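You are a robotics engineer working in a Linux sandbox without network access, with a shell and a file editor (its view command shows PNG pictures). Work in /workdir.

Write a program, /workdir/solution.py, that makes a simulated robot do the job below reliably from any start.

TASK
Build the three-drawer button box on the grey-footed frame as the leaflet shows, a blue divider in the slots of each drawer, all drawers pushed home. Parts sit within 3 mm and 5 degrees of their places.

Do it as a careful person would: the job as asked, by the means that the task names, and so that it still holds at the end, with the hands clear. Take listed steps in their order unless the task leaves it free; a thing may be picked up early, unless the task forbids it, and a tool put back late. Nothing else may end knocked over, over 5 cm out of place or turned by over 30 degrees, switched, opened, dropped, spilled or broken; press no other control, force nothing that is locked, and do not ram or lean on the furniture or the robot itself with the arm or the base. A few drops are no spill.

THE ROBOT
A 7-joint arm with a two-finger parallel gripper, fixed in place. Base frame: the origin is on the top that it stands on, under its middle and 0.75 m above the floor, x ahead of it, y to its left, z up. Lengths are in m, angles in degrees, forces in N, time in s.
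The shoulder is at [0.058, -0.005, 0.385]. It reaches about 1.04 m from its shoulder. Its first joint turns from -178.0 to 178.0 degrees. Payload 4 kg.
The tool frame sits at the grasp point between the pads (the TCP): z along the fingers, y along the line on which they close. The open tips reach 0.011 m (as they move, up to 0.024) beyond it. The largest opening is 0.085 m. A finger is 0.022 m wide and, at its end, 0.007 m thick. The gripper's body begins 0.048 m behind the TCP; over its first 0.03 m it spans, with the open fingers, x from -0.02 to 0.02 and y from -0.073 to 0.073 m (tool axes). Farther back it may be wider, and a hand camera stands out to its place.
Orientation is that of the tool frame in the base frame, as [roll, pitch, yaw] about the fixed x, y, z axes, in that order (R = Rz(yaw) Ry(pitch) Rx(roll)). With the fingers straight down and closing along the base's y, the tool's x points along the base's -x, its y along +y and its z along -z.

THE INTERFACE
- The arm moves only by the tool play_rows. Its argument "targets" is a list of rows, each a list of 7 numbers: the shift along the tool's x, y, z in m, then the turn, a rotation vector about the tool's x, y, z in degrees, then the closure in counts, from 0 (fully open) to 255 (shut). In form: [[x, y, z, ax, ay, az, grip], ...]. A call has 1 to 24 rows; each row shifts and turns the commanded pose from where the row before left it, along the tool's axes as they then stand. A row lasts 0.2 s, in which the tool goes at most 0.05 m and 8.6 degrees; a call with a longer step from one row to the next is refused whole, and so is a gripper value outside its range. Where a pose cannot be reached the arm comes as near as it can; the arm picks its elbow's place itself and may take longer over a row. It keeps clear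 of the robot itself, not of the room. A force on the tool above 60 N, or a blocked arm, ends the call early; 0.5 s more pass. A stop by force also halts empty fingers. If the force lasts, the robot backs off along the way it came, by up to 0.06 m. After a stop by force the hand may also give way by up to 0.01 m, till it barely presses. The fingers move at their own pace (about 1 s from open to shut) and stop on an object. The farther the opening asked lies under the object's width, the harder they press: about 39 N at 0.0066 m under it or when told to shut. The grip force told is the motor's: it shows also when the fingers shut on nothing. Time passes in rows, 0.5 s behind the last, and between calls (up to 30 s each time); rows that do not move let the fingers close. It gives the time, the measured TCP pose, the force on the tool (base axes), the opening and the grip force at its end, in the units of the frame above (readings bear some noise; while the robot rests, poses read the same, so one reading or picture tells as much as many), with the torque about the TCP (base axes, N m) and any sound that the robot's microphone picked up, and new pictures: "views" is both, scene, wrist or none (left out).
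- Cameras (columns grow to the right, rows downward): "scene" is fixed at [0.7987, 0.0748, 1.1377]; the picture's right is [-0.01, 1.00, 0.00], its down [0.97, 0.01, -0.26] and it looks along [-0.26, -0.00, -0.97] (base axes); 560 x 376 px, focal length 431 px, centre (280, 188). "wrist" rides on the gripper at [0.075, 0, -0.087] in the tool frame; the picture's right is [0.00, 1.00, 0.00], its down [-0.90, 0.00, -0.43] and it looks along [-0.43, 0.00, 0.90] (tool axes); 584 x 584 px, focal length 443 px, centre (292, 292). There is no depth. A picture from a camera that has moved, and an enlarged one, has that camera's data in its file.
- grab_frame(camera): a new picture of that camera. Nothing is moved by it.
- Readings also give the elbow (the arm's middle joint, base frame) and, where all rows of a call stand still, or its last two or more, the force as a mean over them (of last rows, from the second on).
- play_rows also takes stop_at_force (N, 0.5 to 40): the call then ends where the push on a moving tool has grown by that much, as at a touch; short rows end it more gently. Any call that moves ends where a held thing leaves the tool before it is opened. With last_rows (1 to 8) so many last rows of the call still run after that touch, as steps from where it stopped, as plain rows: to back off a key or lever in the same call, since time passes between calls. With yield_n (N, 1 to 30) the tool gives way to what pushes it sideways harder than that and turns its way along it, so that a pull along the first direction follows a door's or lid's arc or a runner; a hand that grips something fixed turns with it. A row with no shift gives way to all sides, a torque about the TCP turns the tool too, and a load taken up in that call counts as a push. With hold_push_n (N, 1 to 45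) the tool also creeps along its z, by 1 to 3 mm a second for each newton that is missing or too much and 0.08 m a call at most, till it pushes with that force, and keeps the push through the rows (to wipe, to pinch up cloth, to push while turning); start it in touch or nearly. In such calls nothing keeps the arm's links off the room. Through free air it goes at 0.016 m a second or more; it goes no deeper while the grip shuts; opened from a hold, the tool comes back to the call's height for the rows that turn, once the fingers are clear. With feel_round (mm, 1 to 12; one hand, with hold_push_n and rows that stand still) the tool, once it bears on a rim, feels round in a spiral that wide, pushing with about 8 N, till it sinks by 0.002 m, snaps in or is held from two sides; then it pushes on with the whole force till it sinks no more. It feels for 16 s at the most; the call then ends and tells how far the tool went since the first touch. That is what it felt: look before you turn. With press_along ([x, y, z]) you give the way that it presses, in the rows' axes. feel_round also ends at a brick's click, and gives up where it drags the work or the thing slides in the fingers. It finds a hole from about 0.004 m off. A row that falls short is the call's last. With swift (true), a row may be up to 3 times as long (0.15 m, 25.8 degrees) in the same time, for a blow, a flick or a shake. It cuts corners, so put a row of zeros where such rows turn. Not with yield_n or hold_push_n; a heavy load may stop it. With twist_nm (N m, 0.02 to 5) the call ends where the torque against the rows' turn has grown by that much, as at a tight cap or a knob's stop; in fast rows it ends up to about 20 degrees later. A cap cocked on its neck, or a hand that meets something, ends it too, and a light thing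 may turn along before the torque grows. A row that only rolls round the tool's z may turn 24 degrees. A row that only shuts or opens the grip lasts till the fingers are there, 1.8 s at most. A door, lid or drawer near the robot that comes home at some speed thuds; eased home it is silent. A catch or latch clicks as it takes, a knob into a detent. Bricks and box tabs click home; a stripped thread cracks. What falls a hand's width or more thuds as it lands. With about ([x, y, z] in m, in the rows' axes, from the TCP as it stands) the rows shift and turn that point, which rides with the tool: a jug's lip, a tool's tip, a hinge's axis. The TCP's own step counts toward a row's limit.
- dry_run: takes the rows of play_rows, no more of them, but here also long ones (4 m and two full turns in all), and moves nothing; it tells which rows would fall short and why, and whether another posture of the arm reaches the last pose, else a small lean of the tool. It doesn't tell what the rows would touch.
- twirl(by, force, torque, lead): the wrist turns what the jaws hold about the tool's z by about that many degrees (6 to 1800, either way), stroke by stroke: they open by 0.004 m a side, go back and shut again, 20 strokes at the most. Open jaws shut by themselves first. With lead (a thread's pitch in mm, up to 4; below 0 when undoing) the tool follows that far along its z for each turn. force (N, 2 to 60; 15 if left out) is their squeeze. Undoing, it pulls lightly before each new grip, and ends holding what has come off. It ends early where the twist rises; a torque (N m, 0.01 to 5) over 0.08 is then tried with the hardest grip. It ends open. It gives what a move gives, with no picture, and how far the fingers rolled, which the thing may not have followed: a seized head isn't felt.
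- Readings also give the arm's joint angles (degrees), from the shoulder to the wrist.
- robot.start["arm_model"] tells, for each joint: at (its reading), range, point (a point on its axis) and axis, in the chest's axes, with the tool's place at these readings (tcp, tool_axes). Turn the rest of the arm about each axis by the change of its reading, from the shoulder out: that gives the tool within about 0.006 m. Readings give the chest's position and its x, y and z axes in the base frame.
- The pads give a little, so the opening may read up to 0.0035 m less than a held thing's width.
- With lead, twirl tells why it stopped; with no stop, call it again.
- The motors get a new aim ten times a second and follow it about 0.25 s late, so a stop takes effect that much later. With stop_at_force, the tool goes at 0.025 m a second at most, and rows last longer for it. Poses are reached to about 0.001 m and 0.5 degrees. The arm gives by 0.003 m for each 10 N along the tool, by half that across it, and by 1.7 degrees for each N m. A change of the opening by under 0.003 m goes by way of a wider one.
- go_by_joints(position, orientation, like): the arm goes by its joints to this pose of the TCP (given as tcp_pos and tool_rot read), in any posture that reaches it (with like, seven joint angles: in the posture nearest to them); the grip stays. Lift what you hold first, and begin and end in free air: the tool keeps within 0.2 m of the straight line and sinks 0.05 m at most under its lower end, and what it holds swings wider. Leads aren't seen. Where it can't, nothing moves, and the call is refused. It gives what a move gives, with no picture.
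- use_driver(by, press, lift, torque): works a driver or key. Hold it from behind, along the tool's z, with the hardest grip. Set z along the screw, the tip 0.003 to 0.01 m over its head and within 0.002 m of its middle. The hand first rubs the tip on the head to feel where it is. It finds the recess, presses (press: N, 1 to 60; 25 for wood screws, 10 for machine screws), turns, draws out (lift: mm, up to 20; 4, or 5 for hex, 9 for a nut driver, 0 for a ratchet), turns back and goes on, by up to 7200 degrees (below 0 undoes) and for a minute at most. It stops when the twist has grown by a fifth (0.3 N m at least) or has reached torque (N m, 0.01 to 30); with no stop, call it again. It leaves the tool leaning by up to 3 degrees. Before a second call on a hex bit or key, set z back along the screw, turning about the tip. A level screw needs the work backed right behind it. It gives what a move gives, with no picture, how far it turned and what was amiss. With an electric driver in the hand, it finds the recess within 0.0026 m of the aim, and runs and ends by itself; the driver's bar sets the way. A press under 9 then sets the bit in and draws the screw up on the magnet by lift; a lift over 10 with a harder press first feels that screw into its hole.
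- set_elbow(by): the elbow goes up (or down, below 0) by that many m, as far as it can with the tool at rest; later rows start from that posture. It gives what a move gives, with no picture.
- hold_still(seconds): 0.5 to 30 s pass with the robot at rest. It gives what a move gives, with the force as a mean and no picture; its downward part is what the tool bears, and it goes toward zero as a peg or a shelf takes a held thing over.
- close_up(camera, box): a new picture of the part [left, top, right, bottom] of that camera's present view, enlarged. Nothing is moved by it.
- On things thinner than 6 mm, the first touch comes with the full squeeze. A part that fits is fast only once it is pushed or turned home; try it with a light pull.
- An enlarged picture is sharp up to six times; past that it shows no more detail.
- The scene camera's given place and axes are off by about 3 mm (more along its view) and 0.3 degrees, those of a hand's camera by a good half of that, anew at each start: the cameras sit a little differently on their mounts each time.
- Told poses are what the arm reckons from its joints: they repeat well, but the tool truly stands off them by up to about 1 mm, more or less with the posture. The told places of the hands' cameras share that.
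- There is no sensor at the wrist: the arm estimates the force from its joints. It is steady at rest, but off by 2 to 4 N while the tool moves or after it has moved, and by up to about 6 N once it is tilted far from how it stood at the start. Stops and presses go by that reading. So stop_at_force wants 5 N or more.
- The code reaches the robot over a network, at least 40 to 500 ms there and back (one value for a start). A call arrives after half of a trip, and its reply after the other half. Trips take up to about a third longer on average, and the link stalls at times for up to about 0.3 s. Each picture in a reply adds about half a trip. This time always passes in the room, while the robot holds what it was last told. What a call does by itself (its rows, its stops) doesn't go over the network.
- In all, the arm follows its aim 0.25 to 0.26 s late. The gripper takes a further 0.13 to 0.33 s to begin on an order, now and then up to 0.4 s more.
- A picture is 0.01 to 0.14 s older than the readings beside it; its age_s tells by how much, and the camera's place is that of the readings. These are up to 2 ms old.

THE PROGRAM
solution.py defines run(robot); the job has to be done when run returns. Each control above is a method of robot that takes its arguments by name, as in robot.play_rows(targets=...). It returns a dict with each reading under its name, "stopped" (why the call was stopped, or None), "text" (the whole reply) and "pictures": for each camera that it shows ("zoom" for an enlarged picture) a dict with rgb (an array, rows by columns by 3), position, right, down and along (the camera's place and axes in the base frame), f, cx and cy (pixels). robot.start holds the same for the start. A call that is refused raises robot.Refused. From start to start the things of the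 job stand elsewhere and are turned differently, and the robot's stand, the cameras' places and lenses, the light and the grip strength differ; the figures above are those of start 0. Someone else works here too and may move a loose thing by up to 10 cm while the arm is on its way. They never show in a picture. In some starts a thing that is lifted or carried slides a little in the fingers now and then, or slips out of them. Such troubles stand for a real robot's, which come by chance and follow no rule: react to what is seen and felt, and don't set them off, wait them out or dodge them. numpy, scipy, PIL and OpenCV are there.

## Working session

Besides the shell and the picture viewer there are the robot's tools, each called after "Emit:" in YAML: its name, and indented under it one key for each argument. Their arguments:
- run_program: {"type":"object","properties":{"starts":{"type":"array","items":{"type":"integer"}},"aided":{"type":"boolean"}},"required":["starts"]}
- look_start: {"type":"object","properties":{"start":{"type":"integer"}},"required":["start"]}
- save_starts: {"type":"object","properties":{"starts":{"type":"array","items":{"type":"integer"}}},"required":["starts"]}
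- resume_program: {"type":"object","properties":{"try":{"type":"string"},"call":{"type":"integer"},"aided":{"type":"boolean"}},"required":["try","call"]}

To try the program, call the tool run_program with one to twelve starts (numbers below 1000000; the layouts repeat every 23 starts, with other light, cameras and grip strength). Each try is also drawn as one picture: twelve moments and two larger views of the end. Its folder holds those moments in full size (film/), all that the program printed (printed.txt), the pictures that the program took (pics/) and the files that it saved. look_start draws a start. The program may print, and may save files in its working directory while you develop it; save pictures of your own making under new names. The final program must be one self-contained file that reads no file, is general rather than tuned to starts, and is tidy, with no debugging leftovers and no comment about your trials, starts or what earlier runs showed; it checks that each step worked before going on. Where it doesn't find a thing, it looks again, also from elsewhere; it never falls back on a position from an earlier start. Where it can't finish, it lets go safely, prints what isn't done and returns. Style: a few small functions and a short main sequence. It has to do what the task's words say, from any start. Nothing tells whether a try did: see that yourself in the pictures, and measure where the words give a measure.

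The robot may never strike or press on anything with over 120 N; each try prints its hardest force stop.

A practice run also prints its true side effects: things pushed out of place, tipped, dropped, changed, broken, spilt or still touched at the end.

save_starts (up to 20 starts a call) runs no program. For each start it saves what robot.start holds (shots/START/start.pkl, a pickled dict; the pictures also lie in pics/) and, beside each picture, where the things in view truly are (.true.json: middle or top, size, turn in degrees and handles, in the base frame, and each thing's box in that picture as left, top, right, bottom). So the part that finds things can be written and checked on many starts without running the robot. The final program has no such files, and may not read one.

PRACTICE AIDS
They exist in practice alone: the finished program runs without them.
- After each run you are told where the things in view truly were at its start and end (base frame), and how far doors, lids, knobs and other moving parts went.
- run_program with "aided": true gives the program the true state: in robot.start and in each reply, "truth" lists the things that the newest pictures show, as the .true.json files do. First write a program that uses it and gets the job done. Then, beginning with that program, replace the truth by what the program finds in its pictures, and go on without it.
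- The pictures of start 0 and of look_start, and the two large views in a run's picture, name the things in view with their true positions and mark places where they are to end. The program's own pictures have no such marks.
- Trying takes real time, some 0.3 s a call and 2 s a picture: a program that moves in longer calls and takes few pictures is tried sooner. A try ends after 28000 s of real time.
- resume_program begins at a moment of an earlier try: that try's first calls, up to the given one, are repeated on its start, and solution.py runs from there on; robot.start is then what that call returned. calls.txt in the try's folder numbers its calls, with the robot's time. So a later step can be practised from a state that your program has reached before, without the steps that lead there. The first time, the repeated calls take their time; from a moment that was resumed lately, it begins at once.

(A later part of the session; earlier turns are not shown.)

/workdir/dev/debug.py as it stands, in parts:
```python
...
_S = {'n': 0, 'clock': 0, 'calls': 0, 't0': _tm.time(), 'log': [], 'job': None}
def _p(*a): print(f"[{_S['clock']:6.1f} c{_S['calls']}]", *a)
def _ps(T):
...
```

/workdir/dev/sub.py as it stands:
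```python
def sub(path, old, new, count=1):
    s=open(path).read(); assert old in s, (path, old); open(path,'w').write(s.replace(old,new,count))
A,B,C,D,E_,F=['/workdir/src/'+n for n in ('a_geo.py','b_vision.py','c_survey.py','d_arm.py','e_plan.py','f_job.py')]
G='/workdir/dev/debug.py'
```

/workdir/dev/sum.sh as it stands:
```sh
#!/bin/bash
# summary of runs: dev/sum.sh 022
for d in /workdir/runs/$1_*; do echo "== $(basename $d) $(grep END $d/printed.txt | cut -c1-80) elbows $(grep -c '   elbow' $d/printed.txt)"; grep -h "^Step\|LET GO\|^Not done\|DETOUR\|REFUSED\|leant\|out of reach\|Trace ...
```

Emit:
run_program:
  starts: [51,35,30,55,56,57,58,59]

```text
start 51: the program ran to its end; ended at 611 s after 287 calls; force stops 0; side effects: none; picture: runs/043_start51/film.png
truly, at the start (base frame, m): grey-footed drawer frame middle [0.36, 0.121, 0.033], turned 37.0 degrees; white drawer frame middle [0.221, -0.052, 0.029], turned 43.0 degrees; white drawer frame middle [0.373, -0.113, 0.029], turned 137.0 degrees; white top tray middle [0.266, -0.25, 0.013], turned 126.0 degrees; frosted drawer middle [0.512, 0.248, 0.022], turned -98.0 degrees; blue divider middle [0.606, 0.32, 0.025], turned 45.0 degrees; frosted drawer middle [0.548, -0.028, 0.022], turned -33.0 degrees; blue divider middle [0.634, 0.349, 0.025], turned 45.0 degrees; frosted drawer middle [0.814, 0.335, 0.022], turned 135.0 degrees; blue divider middle [0.662, 0.377, 0.025], turned 45.0 degrees
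truly, at the end (base frame, m): grey-footed drawer frame middle [0.359, 0.123, 0.033], turned 36.0 degrees; white drawer frame middle [0.359, 0.121, 0.137], turned 36.0 degrees; white drawer frame middle [0.36, 0.121, 0.087], turned 36.0 degrees; white top tray middle [0.359, 0.122, 0.171], turned -144.0 degrees; frosted drawer middle [0.366, 0.114, 0.084], turned 36.0 degrees; frosted drawer middle [0.365, 0.112, 0.034], turned 36.0 degrees; blue divider middle [0.36, 0.12, 0.034], turned -144.0 degrees; frosted drawer middle [0.366, 0.113, 0.134], turned 36.0 degrees; leaflet middle [0.311, 0.396, 0.133], turned 36.0 degrees
60]    v65 refresh drawer share 0.91 n 176 d [ 0.2 -0.2  0.1] [-0.03, -0.02, -0.06] [360.7 119.5 111.3] yaw 35.95 tilt 0.16,-0.21
[ 556.0 c260]    v65 drawn_out in_place 0.2
[ 556.0 c260]    in_place error divider 0.3 [-0.2 -0.1 -0.1] [-0.  0. -0.]
[ 556.0 c260] attempt 8 tray
[ 556.0 c260] fetch tray [ 263.6 -252.4   -2.6] yaw 125.11 tilt -0.02,0.29 at [ 0.  58.5 32. ] down [-0. -0. -1.] roll 0 w 3 dip 0 cost 1.8 joints [ 15.9  11.5 -23.9 141.4  37.1  34.4  54.4]
[ 569.1 c265]    v66 sight tray share 0.84 n 294 d [ 1.6 -2.2  1.1] [0.35, -0.22, 0.14] [ 264.5 -249.8   -1.4] yaw 125.24 tilt 0.20,0.64
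[ 569.1 c265]    v66 free tray share 0.95 surplus 144 mid [ 264.9 -249.7   12.3] up [0.0, -0.0, 1.0]
[ 569.1 c265]    v66 fallen tray share 0.96 surplus 148 blue 0.00 mid [ 264.9 -249.7   12.3] low -1.0 up [0.0, -0.0, 1.0]
[ 569.1 c265]    fetch error tray 3.8 [ 1.5 -2.6  1.9] [-0.3 -0.2  0.1]
[ 574.8 c267]    ease 41 left [-0.1  0.1  0.3] [-0.1 -0.3 -0.2] F [-0.1, 1.4, 1.0]
[ 577.5 c269]    v67 fetch tray share 0.87 n 149 d [-0. -0.  0.] [-0.59, 0.0, -0.05] [ 264.8 -249.8   -1.4] yaw 125.05 tilt 0.17,0.49
[ 577.5 c269]    v67 fetch tray share 1.00 n 149 d [ 0.4 -0.   0.2] [-0.03, 0.07, 0.0] [ 265.  -250.1   -1.6] yaw 125.05 tilt 0.10,0.52
[ 579.5 c270] insert tray pull 0 misses 0 w 2.8 joints [-60.1  46.4   1.6 130.2 -20.1   3.6  26.2]
[ 587.4 c273]    v68 in_hand tray share 0.98 n 149 d [ 0. -0.  0.] [-0.1, 0.0, 0.01]  
[ 587.4 c273]    v68 sight frame share 0.88 n 137 d [-0.4  0.8 -0.3] [-0.04, 0.06, -0.04] [359.  120.7 107.1] yaw 35.77 tilt -0.02,-0.14
[ 592.2 c276]    v69 in_hand tray share 1.00 n 149 d [ 0. -0.  0.] [0.03, -0.0, -0.01]  
[ 592.2 c276]    v69 refresh frame share 0.66 n 79 d [ 0.3 -0.2 -0.1] [-0.01, 0.03, 0.09] [359.4 120.7 107. ] yaw 35.86 tilt -0.04,-0.16
[ 599.2 c280]    ease 14 left [-0.5 -0.3 -0.8] [ 0.1 -0.2 -0.2] F [0.3, -0.1, 4.9]
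[ 600.3 c281]    v70 in_hand tray share 0.88 n 149 d [ 0. -0.  0.] [-0.25, 0.0, 0.0]  
[ 600.3 c281]    insert error tray 1.6 [-0.9  0.2 -0.5] [ 0.3  0.2 -0.2]
[ 600.3 c281] let_go [359.8 121.2 156.6] yaw -144.46 tilt -0.20,0.45 joints [  2.4  25.6 -12.2 123.4   8.9  31.7  14.5] ideal [ 12.6  25.1   0.  123.2   0.   31.5  22.9]
[ 607.0 c285]    v71 sight tray share 0.87 n 310 d [ 0.5 -0.1  0.6] [-0.18, -0.2, 0.22] [359.3 121.  157.2] yaw -144.24 tilt 0.01,0.27
[ 607.0 c285]    in_place error tray 0.4 [-0.3  0.   0.1] [-0. -0. -0.]
[ 607.0 c285] recover put_back True w 18.0
[ 610.4 c287] END real 587 done 9

start 35: the program ran to its end; ended at 484 s after 272 calls; force stops 0; side effects: none; picture: runs/043_start35/film.png
truly, at the start (base frame, m): grey-footed drawer frame middle [0.4, 0.295, 0.033], turned 99.0 degrees; white drawer frame middle [0.2, 0.078, 0.029], turned 102.0 degrees; white drawer frame middle [0.393, 0.099, 0.029], turned 178.0 degrees; white top tray middle [0.428, -0.111, 0.013], turned -63.0 degrees; frosted drawer middle [0.256, 0.485, 0.022], turned 90.0 degrees; blue divider middle [0.252, 0.605, 0.025], turned 90.0 degrees; frosted drawer middle [0.425, 0.482, 0.022], turned 177.0 degrees; blue divider middle [0.252, 0.645, 0.025], turned 90.0 degrees; frosted drawer middle [0.416, 0.7, 0.022], turned 154.0 degrees; blue divider middle [0.252, 0.685, 0.025], turned 90.0 degrees; leaflet middle [0.048, 0.455, 0.133], turned 98.0 degrees
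truly, at the end (base frame, m): grey-footed drawer frame middle [0.398, 0.295, 0.033], turned 99.0 degrees; white drawer frame middle [0.4, 0.295, 0.137], turned 99.0 degrees; white drawer frame middle [0.4, 0.295, 0.087], turned 99.0 degrees; white top tray middle [0.4, 0.295, 0.171], turned 99.0 degrees; frosted drawer middle [0.41, 0.297, 0.084], turned 99.0 degrees; frosted drawer middle [0.41, 0.297, 0.034], turned 99.0 degrees; frosted drawer middle [0.41, 0.297, 0.134], turned 99.0 degrees
1.6] [0.01, -0.03, 0.19] [399.7 295.2 113.5] yaw 99.03 tilt 0.17,-0.41
[ 439.9 c245]    v63 refresh frame share 0.91 n 208 d [-0.1 -0.2 -0.2] [-0.01, 0.01, -0.01] [399.  295.2 107.2] yaw 98.85 tilt -0.08,-0.05
[ 439.9 c245]    v63 refresh drawer share 0.81 n 356 d [-0.2 -0.1 -0.4] [-0.11, 0.07, 0.03] [400.  295.1 110.9] yaw 98.84 tilt -0.06,0.04
[ 439.9 c245]    v63 drawn_out in_place -0.1
[ 439.9 c245]    in_place error divider 0.2 [ 0.  -0.  -0.1] [0.  0.1 0. ]
[ 439.9 c245] attempt 8 tray
[ 439.9 c245] fetch tray [ 431.3 -109.3    0. ] yaw -62.85 tilt -0.00,0.00 at [  0.  -58.5  32. ] down [-0. -0. -1.] roll 0 w 3 dip 0 cost 1.6 joints [ 39.2  42.8  -2.9  80.8  -6.3  69.3 -29.6]
[ 447.1 c248]    v64 sight tray share 0.97 n 311 d [-0.5 -3.9 -0.5] [-0.11, -0.2, -0.25] [ 427.6 -110.6   -0.5] yaw -63.11 tilt 0.20,-0.11
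[ 447.1 c248]    fetch error tray 4.3 [-0.5 -3.9 -0.5] [-0.1 -0.2 -0.3]
[ 451.3 c250]    ease 30 left [-0.7 -0.1  0.8] [-0.   0.2  0.2] F [0.0, -0.2, 1.4]
[ 453.8 c252]    v65 fetch tray share 0.77 n 126 d [-0.   0.1 -0. ] [1.22, 0.0, 0.15] [ 429.  -111.2    1.1] yaw -63.36 tilt 0.39,1.32
[ 453.8 c252]    v65 fetch tray share 0.93 n 127 d [-0.8 -0.   0.1] [-0.03, -0.24, 0.04] [ 428.6 -110.5    1. ] yaw -63.40 tilt 0.15,1.29
[ 455.3 c253] insert tray pull 0 misses 0 w 2.6 joints [-20.8  46.8   4.  126.7 -23.8   7.  -16.1]
[ 465.7 c258]    v66 in_hand tray share 0.97 n 123 d [ 0. -0.  0.] [-0.28, 0.0, -0.0]  
[ 465.7 c258]    v66 sight frame share 0.82 n 139 d [-0.1  0.   0. ] [0.09, -0.05, 0.05] [399.  295.1 107.2] yaw 98.90 tilt -0.03,0.05
[ 469.5 c261]    v67 in_hand tray share 0.94 n 123 d [ 0. -0.  0.] [0.05, 0.0, -0.01]  
[ 469.5 c261]    v67 refresh frame share 0.63 n 62 d [ 0.2 -0.4  0.1] [-0.0, -0.03, 0.19] [399.3 295.4 107.2] yaw 99.09 tilt 0.01,0.04
[ 475.1 c265]    ease 14 left [-0.2 -0.2 -1.1] [-0.3 -0.2  0.3] F [-0.3, -1.1, 4.1]
[ 475.8 c266]    v68 in_hand tray share 0.92 n 118 d [-0.1  0.2  0.5] [0.04, -0.28, 0.08] SLID 
[ 475.8 c266]    insert error tray 1.0 [-0.2 -0.3  0. ] [0.4 0.1 0.2]
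[ 475.8 c266] let_go [399.3 295.  157.2] yaw 99.13 tilt -0.12,0.40 joints [ 23.4  41.8 -22.8  92.6  20.2  49.1  45.2] ideal [38.  39.7  0.  92.4  0.  47.3 61.4]
[ 481.0 c270]    v69 sight tray share 0.91 n 317 d [ 0.2 -0.2  0.2] [0.03, -0.16, -0.14] [399.5 295.2 157.4] yaw 98.99 tilt 0.04,0.43
[ 481.0 c270]    in_place error tray 0.7 [-0.  -0.5  0.2] [ 0.  -0.   0.1]
[ 481.0 c270] recover put_back True w 18.2
[ 483.7 c272] END real 523 done 9

start 30: the program ran to its end; ended at 733 s after 372 calls; force stops 0; side effects: none; picture: runs/043_start30/film.png
truly, at the start (base frame, m): grey-footed drawer frame middle [0.439, 0.035, 0.033], turned -118.0 degrees; white drawer frame middle [0.282, 0.152, 0.029], turned -84.0 degrees; white drawer frame middle [0.306, -0.125, 0.029], turned 128.0 degrees; white top tray middle [0.109, -0.225, 0.013], turned 85.0 degrees; frosted drawer middle [0.4, 0.283, 0.022], turned 54.0 degrees; blue divider middle [0.535, 0.391, 0.025], turned 45.0 degrees; frosted drawer middle [0.629, 0.177, 0.022], turned 82.0 degrees; blue divider middle [0.563, 0.419, 0.025], turned 45.0 degrees; frosted drawer middle [0.757, 0.387, 0.022], turned -27.0 degrees; blue divider middle [0.592, 0.448, 0.025], turned 45.0 degrees
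truly, at the end (base frame, m): grey-footed drawer frame middle [0.441, 0.034, 0.033], turned -118.0 degrees; white drawer frame middle [0.441, 0.035, 0.137], turned -118.0 degrees; white drawer frame middle [0.44, 0.035, 0.087], turned -118.0 degrees; white top tray middle [0.441, 0.035, 0.171], turned -118.0 degrees; frosted drawer middle [0.432, 0.041, 0.134], turned -118.0 degrees
  v82 refresh frame share 0.80 n 156 d [-0.1  0.4  0. ] [-0.01, 0.01, 0.08] [440.7  34.9 107.2] yaw -118.36 tilt -0.00,0.03
[ 683.6 c345]    v82 refresh drawer share 0.85 n 247 d [-0.1  0.2  0.3] [-0.02, 0.01, -0.01] [440.3  36.2 111.3] yaw -118.45 tilt -0.06,-0.04
[ 683.6 c345]    v82 drawn_out in_place -0.1
[ 683.6 c345]    in_place error divider 0.4 [-0.   0.3 -0.2] [-0.   0.1 -0.2]
[ 683.6 c345] attempt 8 tray
[ 683.6 c345] fetch tray [ 107.7 -224.7   -2.1] yaw 84.56 tilt -0.16,0.16 at [ -3.6 -58.5  34. ] down [ 0.   0.3 -1. ] roll 0 w 3 dip 0 cost 2.8 joints [ 24.5  11.8  36.1 126.4  -9.8  44.6 -10.6]
[ 690.4 c347]    elbow [-73.3, 42.9, 13.2, 124.7, -23.5, 30.0, 10.9]
[ 692.6 c349]    v83 sight tray share 0.95 n 278 d [ 0.1 -1.2  1.5] [-0.04, -0.1, 0.02] [ 108.8 -224.7   -0.7] yaw 84.58 tilt -0.06,0.12
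[ 692.6 c349]    fetch error tray 2.0 [ 0.1 -1.2  1.5] [-0.  -0.1  0. ]
[ 697.6 c351]    ease 41 left [-0.7 -0.  -0.3] [-0.1  0.3 -0. ] F [-1.4, 0.5, 0.0]
[ 699.8 c353]    v84 fetch tray share 0.91 n 121 d [-0.  -0.2 -0. ] [-0.1, 0.0, 0.16] [ 109.7 -224.5   -0.5] yaw 84.37 tilt -0.06,0.14
[ 699.8 c353]    v84 fetch tray share 0.97 n 122 d [-0.2  0.1  0.1] [0.26, -0.22, -0.06] [ 109.8 -224.1   -0.8] yaw 84.36 tilt 0.16,-0.13
[ 701.5 c354] insert tray pull 0 misses 0 w 2.7 joints [-68.6  48.    5.6 129.  -30.9  19.9   8.1]
[ 711.4 c358]    v85 in_hand tray share 0.97 n 121 d [0.  0.2 0. ] [0.33, -0.0, -0.1]  
[ 711.4 c358]    v85 sight frame share 0.87 n 191 d [ 0.2 -0.1 -0.1] [-0.06, -0.07, -0.18] [440.6  34.8 107.1] yaw -118.54 tilt 0.07,-0.03
[ 715.7 c361]    v86 in_hand tray share 0.97 n 121 d [-0.  0.  0.] [0.02, -0.0, 0.01]  
[ 715.7 c361]    v86 refresh frame share 0.59 n 83 d [ 0.5 -1.2  0.1] [-0.01, 0.02, -0.49] [439.2  34.9 107.1] yaw -119.03 tilt 0.05,-0.04
[ 722.1 c365]    ease 14 left [ 0.3 -0.  -1.2] [-0.1  0.1  0.1] F [-2.6, -1.3, 4.6]
[ 723.0 c366]    v87 in_hand tray share 0.90 n 121 d [-0.  0.  0.] [-0.08, 0.0, 0.02]  
[ 723.0 c366]    insert error tray 0.5 [ 0.  -0.4  0.1] [-0.1 -0.1  0.1]
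[ 723.0 c366] let_go [440.3  35.  157.2] yaw -118.47 tilt 0.16,-0.12 joints [  4.6  32.6 -22.  114.   27.3  51.1  16.7] ideal [ 21.2  30.7   0.  113.9   0.   46.8  40.5]
[ 729.4 c370]    v88 sight tray share 0.91 n 245 d [-0.3  0.2 -0. ] [0.13, 0.16, 0.01] [440.6  35.2 157.2] yaw -118.46 tilt -0.00,0.00
[ 729.4 c370]    in_place error tray 0.5 [-0.3 -0.2  0.1] [0.  0.  0.1]
[ 729.4 c370] recover put_back True w 18.0
[ 732.5 c372] END real 732 done 9

start 55: the program ran to its end; ended at 539 s after 265 calls; force stops 0; side effects: none; picture: runs/043_start55/film.png
truly, at the start (base frame, m): grey-footed drawer frame middle [0.275, 0.317, 0.033], turned -72.0 degrees; white drawer frame middle [0.266, 0.133, 0.029], turned -10.0 degrees; white drawer frame middle [0.452, 0.216, 0.029], turned 101.0 degrees; white top tray middle [0.29, -0.051, 0.013], turned 68.0 degrees; frosted drawer middle [0.266, 0.503, 0.022], turned 111.0 degrees; blue divider middle [0.252, 0.655, 0.025], turned 90.0 degrees; frosted drawer middle [0.44, 0.515, 0.022], turned -18.0 degrees; blue divider middle [0.252, 0.695, 0.025], turned 90.0 degrees; frosted drawer middle [0.394, 0.743, 0.022], turned -9.0 degrees; blue divider middle [0.252, 0.735, 0.025], turned 90.0 degrees; leaflet middle [0.022, 0.611, 0.133], turned 99.0 degrees
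truly, at the end (base frame, m): grey-footed drawer frame middle [0.277, 0.318, 0.033], turned -72.0 degrees; white drawer frame middle [0.276, 0.317, 0.137], turned -72.0 degrees; white drawer frame middle [0.275, 0.318, 0.087], turned -72.0 degrees; white top tray middle [0.276, 0.317, 0.171], turned -72.0 degrees; frosted drawer middle [0.266, 0.315, 0.084], turned -72.0 degrees; blue divider middle [0.275, 0.318, 0.034], turned -72.0 degrees; blue divider middle [0.275, 0.318, 0.084], turned 108.0 degrees; frosted drawer middle [0.266, 0.315, 0.134], turned -72.0 degrees; blue divider middle [0.275, 0.318, 0.134], turned -72.0 degrees
2.2 104.3 -12.2  50.9 -21.7] ideal [ 49.2  39.2   0.  103.1   0.   50.7 -31.3]
[ 482.8 c236]    v54 sight divider share 0.96 n 115 d [-0.2 -1.9 -1.1] [-0.0, -0.05, -0.27] [273.5 316.9 113.1] yaw -72.12 tilt 0.62,0.45
[ 482.8 c236]    v54 refresh frame share 0.81 n 188 d [ 0.4  0.4 -0.1] [-0.01, -0.02, 0.13] [275.1 316.6 107. ] yaw -71.55 tilt 0.22,0.00
[ 482.8 c236]    v54 refresh drawer share 0.84 n 219 d [ 0. -1. -0.] [-0.03, -0.03, 0.2] [273.6 317.  111. ] yaw -71.47 tilt 0.15,-0.11
[ 482.8 c236]    v54 drawn_out in_place 0.3
[ 482.8 c236]    in_place error divider 1.8 [ 0.  -0.1 -1. ] [ 0.6 -0.5 -0.6]
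[ 482.8 c236] attempt 8 tray
[ 482.8 c236] fetch tray [290.3 -52.6  -0.5] yaw -111.35 tilt 0.20,0.25 at [ 0.  58.5 32. ] down [ 0. -0. -1.] roll 0 w 3 dip 0 cost 2.4 joints [ 40.2  24.4   4.6 107.   -7.8  63.5 -13.4]
[ 492.6 c240]    v55 sight tray share 0.88 n 331 d [-1.8 -1.3 -0.1] [-0.36, -0.01, -0.06] [289.7 -50.4  -0.6] yaw -111.41 tilt 0.21,-0.11
[ 492.6 c240]    fetch error tray 2.4 [-1.8 -1.3 -0.1] [-0.4 -0.  -0.1]
[ 497.3 c242]    ease 30 left [-0.7  0.4 -0.1] [-0.   0.  -0.1] F [0.9, 0.3, -0.6]
[ 500.1 c244]    v56 fetch tray share 0.87 n 118 d [0.  0.1 0. ] [-0.37, 0.0, -0.47] [290.1 -51.2  -0.1] yaw -111.03 tilt 0.21,-0.47
[ 500.1 c244]    v56 fetch tray share 0.92 n 118 d [ 0.2 -0.2 -0. ] [-0.24, -0.01, 0.11] [290.1 -51.3   0.2] yaw -111.14 tilt 0.19,-0.71
[ 502.0 c245] insert tray pull 0 misses 0 w 2.9 joints [-19.   46.7  -6.4 135.4 -67.7  -5.2 -29.2]
[ 517.2 c251]    v57 in_hand tray share 0.89 n 116 d [0. 0. 0.] [-0.29, -0.0, -0.03]  
[ 517.2 c251]    v57 sight frame share 0.85 n 145 d [-0.2  1.   0.4] [0.01, 0.08, 0.01] [276.  317.1 107.4] yaw -71.54 tilt 0.15,0.01
[ 521.9 c254]    v58 in_hand tray share 0.91 n 117 d [ 0. -0.  0.] [0.34, -0.0, 0.0]  
[ 528.6 c258]    ease 14 left [ 0.6  0.1 -1.4] [ 0.1 -0.1 -0.3] F [1.0, -0.6, 0.4]
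[ 529.7 c259]    v59 in_hand tray share 0.74 n 117 d [-0.  -0.1 -0. ] [0.18, 0.0, -0.1]  
[ 529.7 c259]    insert error tray 1.0 [0.1 0.7 0.3] [ 0.1 -0.1 -0.2]
[ 529.7 c259] let_go [275.3 317.  157.7] yaw 108.29 tilt -0.00,0.12 joints [ 52.7  25.4 -11.2 123.3   8.4  32.3  37.9] ideal [ 61.6  25.2   0.  122.7   0.   32.4  46.2]
[ 536.0 c263]    v60 sight tray share 0.90 n 321 d [-0.5 -0.6 -0.4] [-0.05, -0.0, -0.27] [276.  316.7 157.3] yaw 108.02 tilt -0.00,0.08
[ 536.0 c263]    in_place error tray 1.2 [-0.5  0.1 -0.1] [ 0.  -0.  -0.4]
[ 536.0 c263] recover put_back True w 18.1
[ 539.3 c265] END real 530 done 9

start 56: the program ran to its end; ended at 568 s after 306 calls; force stops 0; side effects: none; picture: runs/043_start56/film.png
truly, at the start (base frame, m): grey-footed drawer frame middle [0.38, 0.095, 0.033], turned 18.0 degrees; white drawer frame middle [0.241, -0.051, 0.029], turned 62.0 degrees; white drawer frame middle [0.443, -0.124, 0.029], turned 54.0 degrees; white top tray middle [0.126, -0.308, 0.013], turned -107.0 degrees; frosted drawer middle [0.494, 0.222, 0.022], turned 40.0 degrees; blue divider middle [0.606, 0.32, 0.025], turned 45.0 degrees; frosted drawer middle [0.563, 0.005, 0.022], turned -160.0 degrees; blue divider middle [0.634, 0.349, 0.025], turned 45.0 degrees; frosted drawer middle [0.724, 0.214, 0.022], turned -53.0 degrees; blue divider middle [0.662, 0.377, 0.025], turned 45.0 degrees; leaflet middle [0.396, 0.413, 0.133], turned 47.0 degrees
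truly, at the end (base frame, m): grey-footed drawer frame middle [0.379, 0.097, 0.033], turned 18.0 degrees; white drawer frame middle [0.38, 0.095, 0.137], turned 18.0 degrees; white drawer frame middle [0.38, 0.095, 0.087], turned 18.0 degrees; white top tray middle [0.38, 0.095, 0.171], turned 18.0 degrees; frosted drawer middle [0.382, 0.085, 0.084], turned 18.0 degrees; frosted drawer middle [0.382, 0.085, 0.134], turned 18.0 degrees; frosted drawer middle [0.383, 0.085, 0.034], turned 18.0 degrees; leaflet middle [0.396, 0.413, 0.133], turned 47.0 degrees
   v66 refresh drawer share 0.87 n 387 d [-0.   0.   0.2] [0.02, -0.02, -0.02] [379.1  93.7 111.5] yaw 17.59 tilt -0.09,0.07
[ 516.8 c276]    v66 drawn_out in_place 0.1
[ 516.8 c276]    in_place error divider 0.5 [-0.2  0.4 -0.1] [0.  0.  0.1]
[ 516.8 c276] attempt 8 tray
[ 516.8 c276] fetch tray [ 117.  -308.1    0. ] yaw -106.64 tilt -0.00,0.00 at [ 0.  58.5 32. ] down [-0.  0. -1.] roll 0 w 3 dip 0 cost 2.0 joints [-17.   30.5 -21.2 109.3  -5.1  46.7 109.5]
[ 527.9 c280]    elbow [-43.0, 20.1, 37.4, 131.6, -21.9, 33.1, 5.6]
[ 530.5 c282]    elbow [-56.8, 21.1, 27.2, 127.7, -16.8, 34.3, -10.3]
[ 532.9 c284]    v67 sight tray share 0.94 n 302 d [-2.7  8.9 -0.4] [-0.07, -0.01, -0.04] [ 126.4 -308.1   -0.4] yaw -106.68 tilt 0.01,-0.07
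[ 532.9 c284]    fetch error tray 9.4 [-2.7  8.9 -0.4] [-0.1 -0.  -0. ]
[ 537.5 c286]    ease 41 left [ 0.1  0.2 -0.3] [-0.2 -0.3 -0. ] F [1.9, -0.3, -2.5]
[ 539.7 c288]    v68 fetch tray share 0.96 n 123 d [0.  0.1 0. ] [0.87, -0.0, 0.05] [ 126.8 -308.3   -1.4] yaw -106.75 tilt 0.11,0.97
[ 539.7 c288]    v68 fetch tray share 0.95 n 150 d [ 0.   0.  -0.1] [0.53, -0.12, 0.05] [ 127.1 -308.3   -1.8] yaw -106.79 tilt -0.01,1.51
[ 541.2 c289] insert tray pull 0 misses 0 w 2.8 joints [-64.5  46.7   6.8 126.4 -35.8   8.3  -2.1]
[ 549.0 c292]    v69 in_hand tray share 0.91 n 148 d [0. 0. 0.] [-0.48, 0.0, -0.01]  
[ 549.0 c292]    v69 sight frame share 0.89 n 178 d [-0.2 -0.2  0. ] [-0.06, 0.16, -0.0] [379.   94.6 107.5] yaw 17.63 tilt -0.38,-0.12
[ 553.0 c295]    v70 in_hand tray share 0.88 n 148 d [ 0.  -0.1 -0. ] [0.09, -0.0, -0.03]  
[ 558.6 c299]    ease 14 left [-0.4 -0.1 -1.5] [-0.1 -0.3 -0. ] F [0.3, 0.4, 2.6]
[ 559.4 c300]    v71 in_hand tray share 0.89 n 148 d [-0.   0.1 -0. ] [0.22, 0.0, 0.03]  
[ 559.4 c300]    insert error tray 1.0 [0.5 0.1 0.1] [ 0.4 -0.3 -0. ]
[ 559.4 c300] let_go [379.8  95.  157.7] yaw 17.61 tilt -0.11,0.24 joints [ 21.4  24.8  -7.7 124.1   8.3  31.4 -17.8] ideal [ 28.1  24.8   0.  123.6   0.   31.6 -10.4]
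[ 564.8 c304]    v72 sight tray share 0.84 n 315 d [-0.4 -0.1 -0.2] [-0.05, 0.03, 0.01] [379.5  94.8 157.5] yaw 17.62 tilt -0.13,0.19
[ 564.8 c304]    v72 free tray share 0.83 surplus 118 mid [379.5  94.8 170.5] up [-0.0, 0.0, 1.0]
[ 564.8 c304]    v72 fallen tray share 0.83 surplus 118 blue 0.00 mid [379.5  94.8 170.5] low 157.2 up [-0.0, 0.0, 1.0]
[ 564.8 c304]    in_place error tray 0.1 [ 0.  -0.  -0.1] [ 0.  -0.1 -0. ]
[ 564.8 c304] recover put_back True w 18.0
[ 567.9 c306] END real 604 done 9

start 57: the program ran to its end; ended at 622 s after 349 calls; force stops 0; side effects: none; picture: runs/043_start57/film.png
truly, at the start (base frame, m): grey-footed drawer frame middle [0.616, 0.125, 0.033], turned 6.0 degrees; white drawer frame middle [0.824, 0.132, 0.029], turned 173.0 degrees; white drawer frame middle [0.693, 0.309, 0.029], turned -135.0 degrees; white top tray middle [0.951, 0.325, 0.013], turned -33.0 degrees; frosted drawer middle [0.436, 0.157, 0.022], turned 3.0 degrees; blue divider middle [0.295, 0.152, 0.025], turned 180.0 degrees; frosted drawer middle [0.485, 0.349, 0.022], turned -178.0 degrees; blue divider middle [0.255, 0.152, 0.025], turned 180.0 degrees; frosted drawer middle [0.257, 0.331, 0.022], turned 118.0 degrees; blue divider middle [0.215, 0.152, 0.025], turned 180.0 degrees
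truly, at the end (base frame, m): grey-footed drawer frame middle [0.616, 0.126, 0.033], turned 6.0 degrees; white drawer frame middle [0.616, 0.125, 0.137], turned 6.0 degrees; white drawer frame middle [0.616, 0.124, 0.087], turned 6.0 degrees; white top tray middle [0.616, 0.125, 0.171], turned 6.0 degrees; frosted drawer middle [0.618, 0.115, 0.134], turned 6.0 degrees; blue divider middle [0.617, 0.124, 0.134], turned 6.0 degrees; leaflet middle [0.515, -0.119, 0.133], turned -164.0 degrees
2 c321]    v71 sight divider share 0.89 n 122 d [-0.7 -0.7 -1.8] [-0.01, -0.04, -0.21] [617.3 123.6 113.1] yaw 5.66 tilt 0.31,0.14
[ 578.2 c321]    v71 refresh frame share 0.77 n 199 d [ 0.  -0.2  0.2] [-0.02, 0.04, -0.14] [616.4 124.9 107.8] yaw 5.87 tilt 0.14,-0.21
[ 578.2 c321]    v71 refresh drawer share 0.77 n 242 d [ 0.  -2.6  0.4] [0.02, 0.06, -0.04] [617.4 124.1 111.8] yaw 5.98 tilt -0.01,-0.06
[ 578.2 c321]    v71 drawn_out in_place -0.1
[ 578.2 c321]    in_place error divider 2.2 [-0.2 -0.5 -1.8] [ 0.2 -0.3 -0.3]
[ 578.2 c321] attempt 8 tray
[ 578.2 c321] fetch tray [950.1 319.2   0. ] yaw 147.04 tilt 0.00,0.00 at [58.  29.9 32.7] down [ 0.5  0.5 -0.7] roll 10 w 3 dip 0 cost 14.5 joints [ 9.9 51.2 -5.1 60.6  4.8 68.2 80.9]
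[ 586.0 c324]    v72 sight tray share 0.87 n 351 d [ 2.  -5.5 -0.2] [-0.0, 0.14, -0.12] [951.4 324.9  -0.2] yaw 146.92 tilt -0.14,-0.00
[ 586.0 c324]    fetch error tray 6.0 [ 2.  -5.5 -0.2] [-0.   0.1 -0.1]
[ 591.6 c327]    ease 42 left [-0.4  0.8  0.4] [-0.1  0.   0. ] F [-0.3, -1.5, -4.1]
[ 593.5 c329]    v73 fetch tray share 0.85 n 145 d [0.  0.1 0. ] [-0.05, 0.0, -0.18] [954.  323.7  11.2] yaw 147.00 tilt -10.03,-0.05
[ 593.5 c329]    v73 fetch tray share 0.89 n 151 d [-0.7  0.1 -0. ] [0.41, 0.97, 0.33] [953.9 323.9  10.7] yaw 147.07 tilt -9.52,-1.00
[ 595.0 c330] insert tray pull 0 misses 0 w 4.0 joints [  8.9  86.8 -21.6  33.2 -19.2  26.1  72.7]
[ 600.1 c332]    elbow [-10.8, 60.4, -14.2, 58.1, -36.6, 60.8, 105.9]
[ 603.8 c335]    v74 in_hand tray share 0.93 n 141 d [-0.  0. -0.] [-0.1, -0.0, -0.05]  
[ 603.8 c335]    v74 sight frame share 0.99 n 139 d [-0.4 -0.   0.1] [0.06, 0.16, 0.24] [616.1 124.8 107.9] yaw 6.11 tilt -0.02,-0.14
[ 608.0 c338]    v75 in_hand tray share 0.88 n 141 d [-0.  -0.1  0. ] [-0.02, -0.0, -0.0]  
[ 613.6 c342]    ease 13 left [-0.2 -0.3 -1.4] [-0.2  0.2 -0. ] F [-1.6, -0.1, -0.2]
[ 614.3 c343]    v76 in_hand tray share 0.86 n 141 d [ 0.  -0.1  0. ] [-0.25, -0.0, -0.12]  
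[ 614.3 c343]    insert error tray 0.5 [-0.2 -0.3  0. ] [-0.1  0.1  0. ]
[ 614.3 c343] let_go [616.3 125.3 157.9] yaw -173.85 tilt -0.10,0.03 joints [-23.6  53.3 -17.7  86.1 -31.9  60.9 127.8] ideal [-12.8  51.6   0.   86.4   0.   59.5 109. ]
[ 619.5 c347]    v77 sight tray share 0.87 n 252 d [ 0.3  0.3 -0.2] [-0.05, -0.08, 0.04] [616.  125.  157.7] yaw -173.81 tilt -0.02,-0.03
[ 619.5 c347]    in_place error tray 0.2 [ 0.  -0.  -0.1] [-0.  -0.   0.1]
[ 619.5 c347] recover put_back True w 18.8
[ 622.2 c349] END real 622 done 9

start 58: the program ran to its end; ended at 574 s after 274 calls; force stops 0; side effects: none; picture: runs/043_start58/film.png
truly, at the start (base frame, m): grey-footed drawer frame middle [0.4, 0.295, 0.033], turned 99.0 degrees; white drawer frame middle [0.2, 0.078, 0.029], turned 102.0 degrees; white drawer frame middle [0.393, 0.099, 0.029], turned 178.0 degrees; white top tray middle [0.428, -0.111, 0.013], turned -63.0 degrees; frosted drawer middle [0.256, 0.485, 0.022], turned 90.0 degrees; blue divider middle [0.252, 0.605, 0.025], turned 90.0 degrees; frosted drawer middle [0.425, 0.482, 0.022], turned 177.0 degrees; blue divider middle [0.252, 0.645, 0.025], turned 90.0 degrees; frosted drawer middle [0.416, 0.7, 0.022], turned 154.0 degrees; blue divider middle [0.252, 0.685, 0.025], turned 90.0 degrees; leaflet middle [0.048, 0.455, 0.133], turned 98.0 degrees
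truly, at the end (base frame, m): grey-footed drawer frame middle [0.399, 0.295, 0.033], turned 99.0 degrees; white drawer frame middle [0.401, 0.296, 0.137], turned 99.0 degrees; white drawer frame middle [0.401, 0.296, 0.087], turned 99.0 degrees; white top tray middle [0.401, 0.296, 0.171], turned 99.0 degrees; frosted drawer middle [0.411, 0.296, 0.034], turned 99.0 degrees; blue divider middle [0.402, 0.295, 0.034], turned -81.0 degrees; frosted drawer middle [0.41, 0.298, 0.084], turned 99.0 degrees; blue divider middle [0.401, 0.297, 0.084], turned -81.0 degrees; frosted drawer middle [0.411, 0.297, 0.134], turned 99.0 degrees; blue divider middle [0.402, 0.296, 0.134], turned 99.0 degrees
9 -38.5]
[ 520.9 c246]    v59 sight divider share 1.00 n 171 d [ 0.2 -0.7 -0.5] [-0.0, 0.44, 0.09] [401.9 296.  114.3] yaw 98.92 tilt -0.09,-0.07
[ 520.9 c246]    v59 refresh frame share 0.95 n 160 d [-0.  -0.4 -0.1] [-0.01, 0.03, -0.02] [400.5 295.4 107.2] yaw 98.85 tilt -0.26,0.09
[ 520.9 c246]    v59 refresh drawer share 0.88 n 417 d [-0.  -0.4 -0.1] [-0.03, 0.04, -0.02] [401.6 295.7 111.1] yaw 98.90 tilt -0.24,0.05
[ 520.9 c246]    v59 drawn_out in_place 0.2
[ 520.9 c246]    in_place error divider 0.4 [ 0.1 -0.3  0.1] [-0. -0. -0.]
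[ 520.9 c246] attempt 8 tray
[ 520.9 c246] fetch tray [ 428.3 -115.3   -2. ] yaw 117.01 tilt -0.22,0.32 at [ 0.  58.5 32. ] down [-0. -0. -1.] roll 0 w 3 dip 0 cost 1.7 joints [ 77.6  27.   27.7 116.2  -4.7  27.9 -41. ]
[ 527.5 c248]    elbow [3.5, 27.9, 29.6, 116.6, -20.1, 40.6, -24.3]
[ 530.4 c250]    v60 sight tray share 0.95 n 300 d [ 4.6 -1.2  1.4] [-0.05, -0.17, 0.01] [ 427.4 -110.6   -0.7] yaw 117.01 tilt -0.05,0.27
[ 530.4 c250]    fetch error tray 5.0 [ 4.6 -1.2  1.4] [-0.  -0.2  0. ]
[ 535.5 c252]    ease 42 left [-0.  -0.2  0.5] [ 0.1 -0.2 -0. ] F [-0.7, 1.4, 0.3]
[ 538.3 c254]    v61 fetch tray share 0.88 n 114 d [-0.   0.1 -0. ] [0.91, -0.0, -0.02] [ 427.9 -110.5    0.2] yaw 117.02 tilt -0.05,-0.61
[ 538.3 c254]    v61 fetch tray share 0.89 n 111 d [-0.1 -0.   0. ] [-0.37, -0.13, 0.02] [ 427.7 -110.5   -0.2] yaw 117.00 tilt 0.08,-0.24
[ 540.2 c255] insert tray pull 0 misses 0 w 2.7 joints [-18.   46.9   7.1 126.4 -33.7   8.4  -6.7]
[ 551.9 c260]    v62 in_hand tray share 0.96 n 111 d [ 0.  -0.1  0. ] [-0.56, 0.0, -0.03]  
[ 551.9 c260]    v62 sight frame share 0.94 n 119 d [-0.2 -0.1 -0. ] [0.05, 0.02, 0.04] [400.6 295.1 107.2] yaw 98.90 tilt -0.28,0.14
[ 556.6 c263]    v63 in_hand tray share 0.98 n 111 d [ 0. -0.  0.] [-0.2, 0.0, 0.01]  
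[ 563.3 c267]    ease 14 left [-0.2 -0.1 -1.4] [ 0.1 -0.2  0.1] F [0.4, 0.7, 2.2]
[ 564.3 c268]    v64 in_hand tray share 1.00 n 111 d [0. 0. 0.] [0.18, 0.0, -0.01]  
[ 564.3 c268]    insert error tray 0.9 [-0.   0.2  0.5] [-0.1  0.2  0.1]
[ 564.3 c268] let_go [400.9 295.4 157.6] yaw -80.97 tilt 0.08,-0.25 joints [ 26.7  41.2 -16.7  91.8  14.1  49.3  50.2] ideal [37.5 40.2  0.  91.2  0.  48.7 61.5]
[ 570.7 c272]    v65 sight tray share 0.88 n 322 d [ 0.  -0.1 -0.3] [0.04, -0.0, -0.05] [400.8 295.4 157.4] yaw -81.02 tilt 0.08,-0.22
[ 570.7 c272]    in_place error tray 0.3 [0.1 0.1 0.2] [-0.   0.1  0.1]
[ 570.7 c272] recover put_back True w 18.0
[ 574.0 c274] END real 576 done 9

start 59: the program ran to its end; ended at 526 s after 278 calls; force stops 0; side effects: none; picture: runs/043_start59/film.png
truly, at the start (base frame, m): grey-footed drawer frame middle [0.383, 0.143, 0.033], turned -51.0 degrees; white drawer frame middle [0.297, 0.001, 0.029], turned 38.0 degrees; white drawer frame middle [0.448, -0.086, 0.029], turned -148.0 degrees; white top tray middle [0.155, -0.174, 0.013], turned -146.0 degrees; frosted drawer middle [0.49, 0.309, 0.022], turned 145.0 degrees; blue divider middle [0.606, 0.32, 0.025], turned 45.0 degrees; frosted drawer middle [0.594, 0.098, 0.022], turned -163.0 degrees; blue divider middle [0.634, 0.349, 0.025], turned 45.0 degrees; frosted drawer middle [0.768, 0.216, 0.022], turned 59.0 degrees; blue divider middle [0.662, 0.377, 0.025], turned 45.0 degrees; leaflet middle [0.282, 0.361, 0.133], turned 43.0 degrees
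truly, at the end (base frame, m): grey-footed drawer frame middle [0.386, 0.145, 0.033], turned -51.0 degrees; white drawer frame middle [0.384, 0.144, 0.087], turned -51.0 degrees; white drawer frame middle [0.384, 0.144, 0.137], turned -51.0 degrees; white top tray middle [0.384, 0.145, 0.171], turned 129.0 degrees; frosted drawer middle [0.376, 0.138, 0.084], turned -51.0 degrees; blue divider middle [0.384, 0.143, 0.034], turned 129.0 degrees; frosted drawer middle [0.376, 0.137, 0.034], turned -51.0 degrees; blue divider middle [0.384, 0.144, 0.084], turned 129.0 degrees; frosted drawer middle [0.376, 0.139, 0.134], turned -51.0 degrees; blue divider middle [0.383, 0.145, 0.134], turned -51.0 degrees; leaflet middle [0.282, 0.361, 0.133], turned 43.0 degrees
   v56 drawn_out in_place -0.4
[ 468.2 c246]    in_place error divider 0.6 [ 0.3 -0.4 -0.1] [ 0.  -0.1 -0.1]
[ 468.2 c246] attempt 8 tray
[ 468.2 c246] fetch tray [ 151.4 -175.7   -3.9] yaw 32.92 tilt -0.02,0.21 at [ -7.  -58.5  34.3] down [ 0.4  0.3 -0.9] roll 0 w 3 dip 0 cost 4.1 joints [23.8 31.4 14.  96.4 -0.4 66.5 28. ]
[ 478.4 c249]    elbow [-84.8, 26.7, 25.8, 131.9, -35.0, 55.3, -8.2]
[ 480.9 c251]    v57 sight tray share 0.72 n 307 d [5.5 1.2 0.7] [0.02, 0.24, 0.79] [ 155.4 -171.7   -3.3] yaw 33.72 tilt -0.26,0.23
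[ 480.9 c251]    v57 free tray share 0.92 surplus 138 mid [ 154.7 -174.    12. ] up [-0.0, 0.0, 1.0]
[ 480.9 c251]    v57 fallen tray share 0.92 surplus 140 blue 0.00 mid [ 154.6 -174.1   12.1] low -1.1 up [-0.0, 0.0, 1.0]
[ 480.9 c251]    fetch error tray 5.5 [ 3.6 -0.3  3. ] [-0.2  0.1  0.7]
[ 485.5 c253]    ease 30 left [ 0.4 -0.1 -0.6] [-0.4  0.1 -0.1] F [-1.2, -1.3, 0.5]
[ 487.9 c255]    v58 fetch tray share 0.73 n 133 d [-0.  -0.2 -0. ] [-0.21, 0.0, 0.15] [ 155.2 -174.1   -1.7] yaw 33.28 tilt -0.10,0.08
[ 487.9 c255]    v58 fetch tray share 0.97 n 132 d [-0.6 -0.  -0.2] [-0.05, -0.12, 0.08] [ 155.6 -173.8   -1.2] yaw 33.23 tilt 0.03,0.17
[ 489.4 c256] insert tray pull 0 misses 0 w 2.6 joints [-87.1  53.5   6.5 131.8 -67.8  32.2  14.3]
[ 499.5 c259]    elbow [17.1, 32.2, -23.1, 115.3, 24.4, 66.2, 6.0]
[ 503.5 c261]    elbow [34.6, 25.9, -30.8, 118.5, 45.6, 63.4, 34.6]
[ 505.5 c263]    v59 in_hand tray share 0.88 n 132 d [ 0.   0.2 -0. ] [0.0, -0.0, 0.06]  
[ 505.5 c263]    v59 sight frame share 0.77 n 177 d [-0.7 -0.1 -0.3] [0.01, 0.07, -0.12] [384.1 144.1 106.5] yaw -51.10 tilt -0.14,-0.21
[ 509.6 c266]    v60 in_hand tray share 0.87 n 132 d [ 0. -0. -0.] [-0.04, -0.0, 0.01]  
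[ 515.6 c270]    ease 14 left [-0.4  0.8 -1.1] [ 0.1  0.1 -0.1] F [-0.2, -0.8, 2.0]
[ 516.4 c271]    v61 in_hand tray share 0.95 n 132 d [-0.  -0.1 -0. ] [-0.08, 0.0, -0.03]  
[ 516.4 c271]    insert error tray 1.1 [ 0.8 -0.1  0.4] [ 0.2 -0.1  0. ]
[ 516.4 c271] let_go [384.7 143.4 156.9] yaw -51.10 tilt -0.07,0.02 joints [ 33.5  30.4 -24.8 133.2  59.8  48.8  20.2] ideal [ 52.8  27.9   0.  133.    0.   27.3  76.1]
[ 521.1 c274]    elbow [43.4, 24.5, -18.6, 118.7, 41.6, 59.3, 39.1]
[ 523.1 c276]    v62 sight tray share 0.89 n 356 d [-0.6  0.1  0. ] [0.06, 0.13, 0.04] [384.4 144.  156.9] yaw -51.05 tilt -0.20,0.08
[ 523.1 c276]    in_place error tray 0.6 [ 0.2 -0.   0.4] [0.1 0.  0. ]
[ 523.1 c276] recover put_back True w 18.2
[ 526.0 c278] END real 556 done 9
```

```bash
cd /workdir; dev/sum.sh 043; for d in runs/043_*; do echo -n "$(basename $d): "; grep -h "drawn_out" $d/printed.txt | awk '{printf "%s:%s ", substr($(NF-1),1,3), $NF}'; grep -h "has_foot\|identify full" $d/printed.txt | awk '{if($0~/has_foot/)printf " %s",$NF; else printf " [%s]", $0}' | sed 's/\[[^v]*v[0-9]* identify//; s/ blue.*yaw/ yaw/' | cut -c1-120; echo; done
python3 - <<'E'
exec(open('/workdir/dev/sub.py').read())
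sub(G, '''def _p(*a): print(f"[{_S['clock']:6.1f} c{_S['calls']}]", *a)''', '''import builtins as _bi
def _p(*a):
    with open('dbg.txt', 'a') as f: _bi.print(f"[{_S['clock']:6.1f} c{_S['calls']}]", *a, file=f)
def print(*a):
    _bi.print(*a)
    with open('dbg.txt', 'a') as f: _bi.print(*a, file=f)''')
E
sed -i 's/printed.txt/dbg.txt/g; s/\^Step/^Step\\|^No /' dev/sum.sh; cat dev/sum.sh
```

```text
== 043_start30 [ 732.5 c372] END real 732 done 9 elbows 8
Step 5: stopped in row 12: the held thing left the tool
Step 5: stopped in row 13: the held thing left the tool
Step 6: the frame has moved in the fingers
Step 7: stopped in row 9: the held thing left the tool
[ 522.3 c270] fetch divider [494.9 235.9   2.8] yaw 128.66 tilt -57.30,-0.16 at [-20.3   0.   19. ] down [-0.  0. -1.] roll 0 w 38 dip 0 cost 11.4 DETOUR to [540.6 395.8  22.9] yaw 50.41 tilt -57.30,-0.02
[ 552.6 c284] fetch divider [540.6 395.8  22.9] yaw 50.41 tilt -57.30,-0.02 at [ 0.  0. 53.] down [ 0.5  0.5 -0.7] roll 0 w 3 dip 16 cost 10.3 DETOUR to [492. 204.   0.] yaw 45.00 tilt 0.00,0.00
Step 8: the divider did not go home
== 043_start35 [ 483.7 c272] END real 523 done 9 elbows 5
[ 304.2 c175] fetch drawer [413.4 694.3   0. ] yaw 154.36 tilt 0.00,0.00 at [53.5  3.6 46. ] down [ 0.1  0.2 -1. ] roll 0 w 3 dip 0 cost 6.7 DETOUR to [261.6 421.6   0. ] yaw 135.00 tilt 0.00,0.00
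== 043_start51 [ 610.4 c287] END real 587 done 9 elbows 7
Step 3: the fingers did not close on the frame as they should
[ 395.1 c192] fetch drawer [808.1 327.6  -1.2] yaw 134.39 tilt -0.04,-0.13 at [53.5  7.  46.3] down [ 0.4  0.4 -0.9] roll 0 w 3 dip 0 cost 6.6 DETOUR to [483. 236.   0.] yaw 90.00 tilt 0.00,0.00
== 043_start55 [ 539.3 c265] END real 530 done 9 elbows 6
== 043_start56 [ 567.9 c306] END real 604 done 9 elbows 6
[   1.3 c2] REFUSED go_by_joints it found no way there; nothing moved
[ 311.9 c179] fetch drawer [565.5  -3.4  -0.4] yaw -159.76 tilt -0.12,-0.12 at [-53.5   0.   44. ] down [ 0.  0. -1.] roll 0 w 3 dip 0 cost 3.6 DETOUR to [533.6 149.6   0. ] yaw 135.00 tilt 0.00,0.00
Step 7: the drawer has moved in the fingers
== 043_start57 [ 622.2 c349] END real 622 done 9 elbows 8
Step 4: stopped in row 11: the held thing left the tool
Step 8: stopped in row 16: the held thing left the tool
[ 431.4 c246] fetch divider [366.6 158.8   2. ] yaw -115.61 tilt -57.30,-0.16 at [-20.3   0.   19. ] down [-0. -0. -1.] roll 0 w 38 dip 0 cost 11.7 DETOUR to [287.9 152.2  23.7] yaw -172.83 tilt -57.29,-0.06
Step 8: stopped in row 6: the held thing left the tool
[ 462.4 c265] fetch divider [387.4 145.3   3. ] yaw -8.10 tilt -57.30,-0.00 at [-20.3   0.   19. ] down [ 0. -0. -1.] roll 0 w 38 dip 0 cost 11.5 DETOUR to [288.3 152.6  22.7] yaw -163.57 tilt -57.29,-0.14
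[ 502.4 c283] fetch divider [288.3 152.6  22.7] yaw -163.57 tilt -57.29,-0.14 at [ 0.  0. 53.] down [-0.7 -0.  -0.7] roll 0 w 3 dip 16 cost 10.3 DETOUR to [460. 252.   0.] yaw 0.00 tilt 0.00,0.00
== 043_start58 [ 574.0 c274] END real 576 done 9 elbows 2
Step 1: the drawer is not where it was
[ 367.8 c180] fetch drawer [407.2 694.5   0. ] yaw 154.37 tilt 0.00,0.00 at [53.5  3.6 46. ] down [ 0.1  0.2 -1. ] roll 0 w 3 dip 0 cost 6.5 DETOUR to [268. 419.   0.] yaw 180.00 tilt 0.00,0.00
== 043_start59 [ 526.0 c278] END real 556 done 9 elbows 8
[   9.7 c11] fetch frame [293.2   5.9   0. ] yaw 38.43 tilt 0.00,0.00 at [-58.   -7.   42.3] down [-0.3  0.4 -0.9] roll 0 w 3 dip 0 cost 7.8 DETOUR to [ 332. -260.    0.] yaw 0.00 tilt 0.00,0.00
043_start30: ins:-0.2 in_:-0.1 ins:-0.3 in_:-0.1 ins:-0.2 ins:-0.3 in_:-0.1  True None False True None  full rack share 0.99 surplus 247 yaw -134.77 tilt -0.20,-0.09] False True

043_start35: ins:0.2 in_:0.2 ins:0.4 in_:0.6 ins:0.0 in_:-0.1  False True None True None  full rack share 0.98 surplus 247 yaw -89.83 tilt 0.04,-0.01] False

043_start51: ins:-2.5 in_:0.1 ins:-0.1 in_:0.0 ins:0.2 in_:0.2  True False False  full rack share 0.89 surplus 279 yaw -135.01 tilt 0.01,-0.07] None False None False

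043_start55: ins:-0.3 in_:-0.1 ins:0.0 in_:-0.2 ins:-1.0 in_:0.3  True False False  full rack share 0.96 surplus 234 yaw 89.92 tilt 0.39,0.19]

043_start56: ins:0.1 in_:0.4 ins:0.2 in_:0.1 ins:0.1 in_:0.1  False True None None  full rack share 0.97 surplus 238 yaw -135.00 tilt 0.24,-0.32] False

043_start57: ins:1.6 in_:-0.1 ins:-1.1 in_:-0.4 ins:-2.5 in_:-0.1  False False True  full rack share 0.97 surplus 241 yaw -179.96 tilt -0.11,0.24]

043_start58: ins:0.1 in_:0.2 ins:0.0 in_:0.0 ins:0.2 in_:0.2  False True False  full rack share 0.97 surplus 239 yaw 90.15 tilt 0.13,0.19]

043_start59: ins:-0.2 in_:0.0 ins:-0.3 in_:0.1 ins:-1.4 in_:-0.4  False True False  full rack share 0.96 surplus 235 yaw -134.79 tilt -0.28,-0.30]

#!/bin/bash
# summary of runs: dev/sum.sh 022
for d in /workdir/runs/$1_*; do echo "== $(basename $d) $(grep END $d/dbg.txt | cut -c1-80) elbows $(grep -c '   elbow' $d/dbg.txt)"; grep -h "^Step\|^No \|LET GO\|^Not done\|DETOUR\|REFUSED\|leant\|out of reach\|Traceback\|Error" $d/dbg.txt | sed 's/ joints.*DETOUR/ DETOUR/; s/; the commanded.*//' | cut -c1-230; done
```

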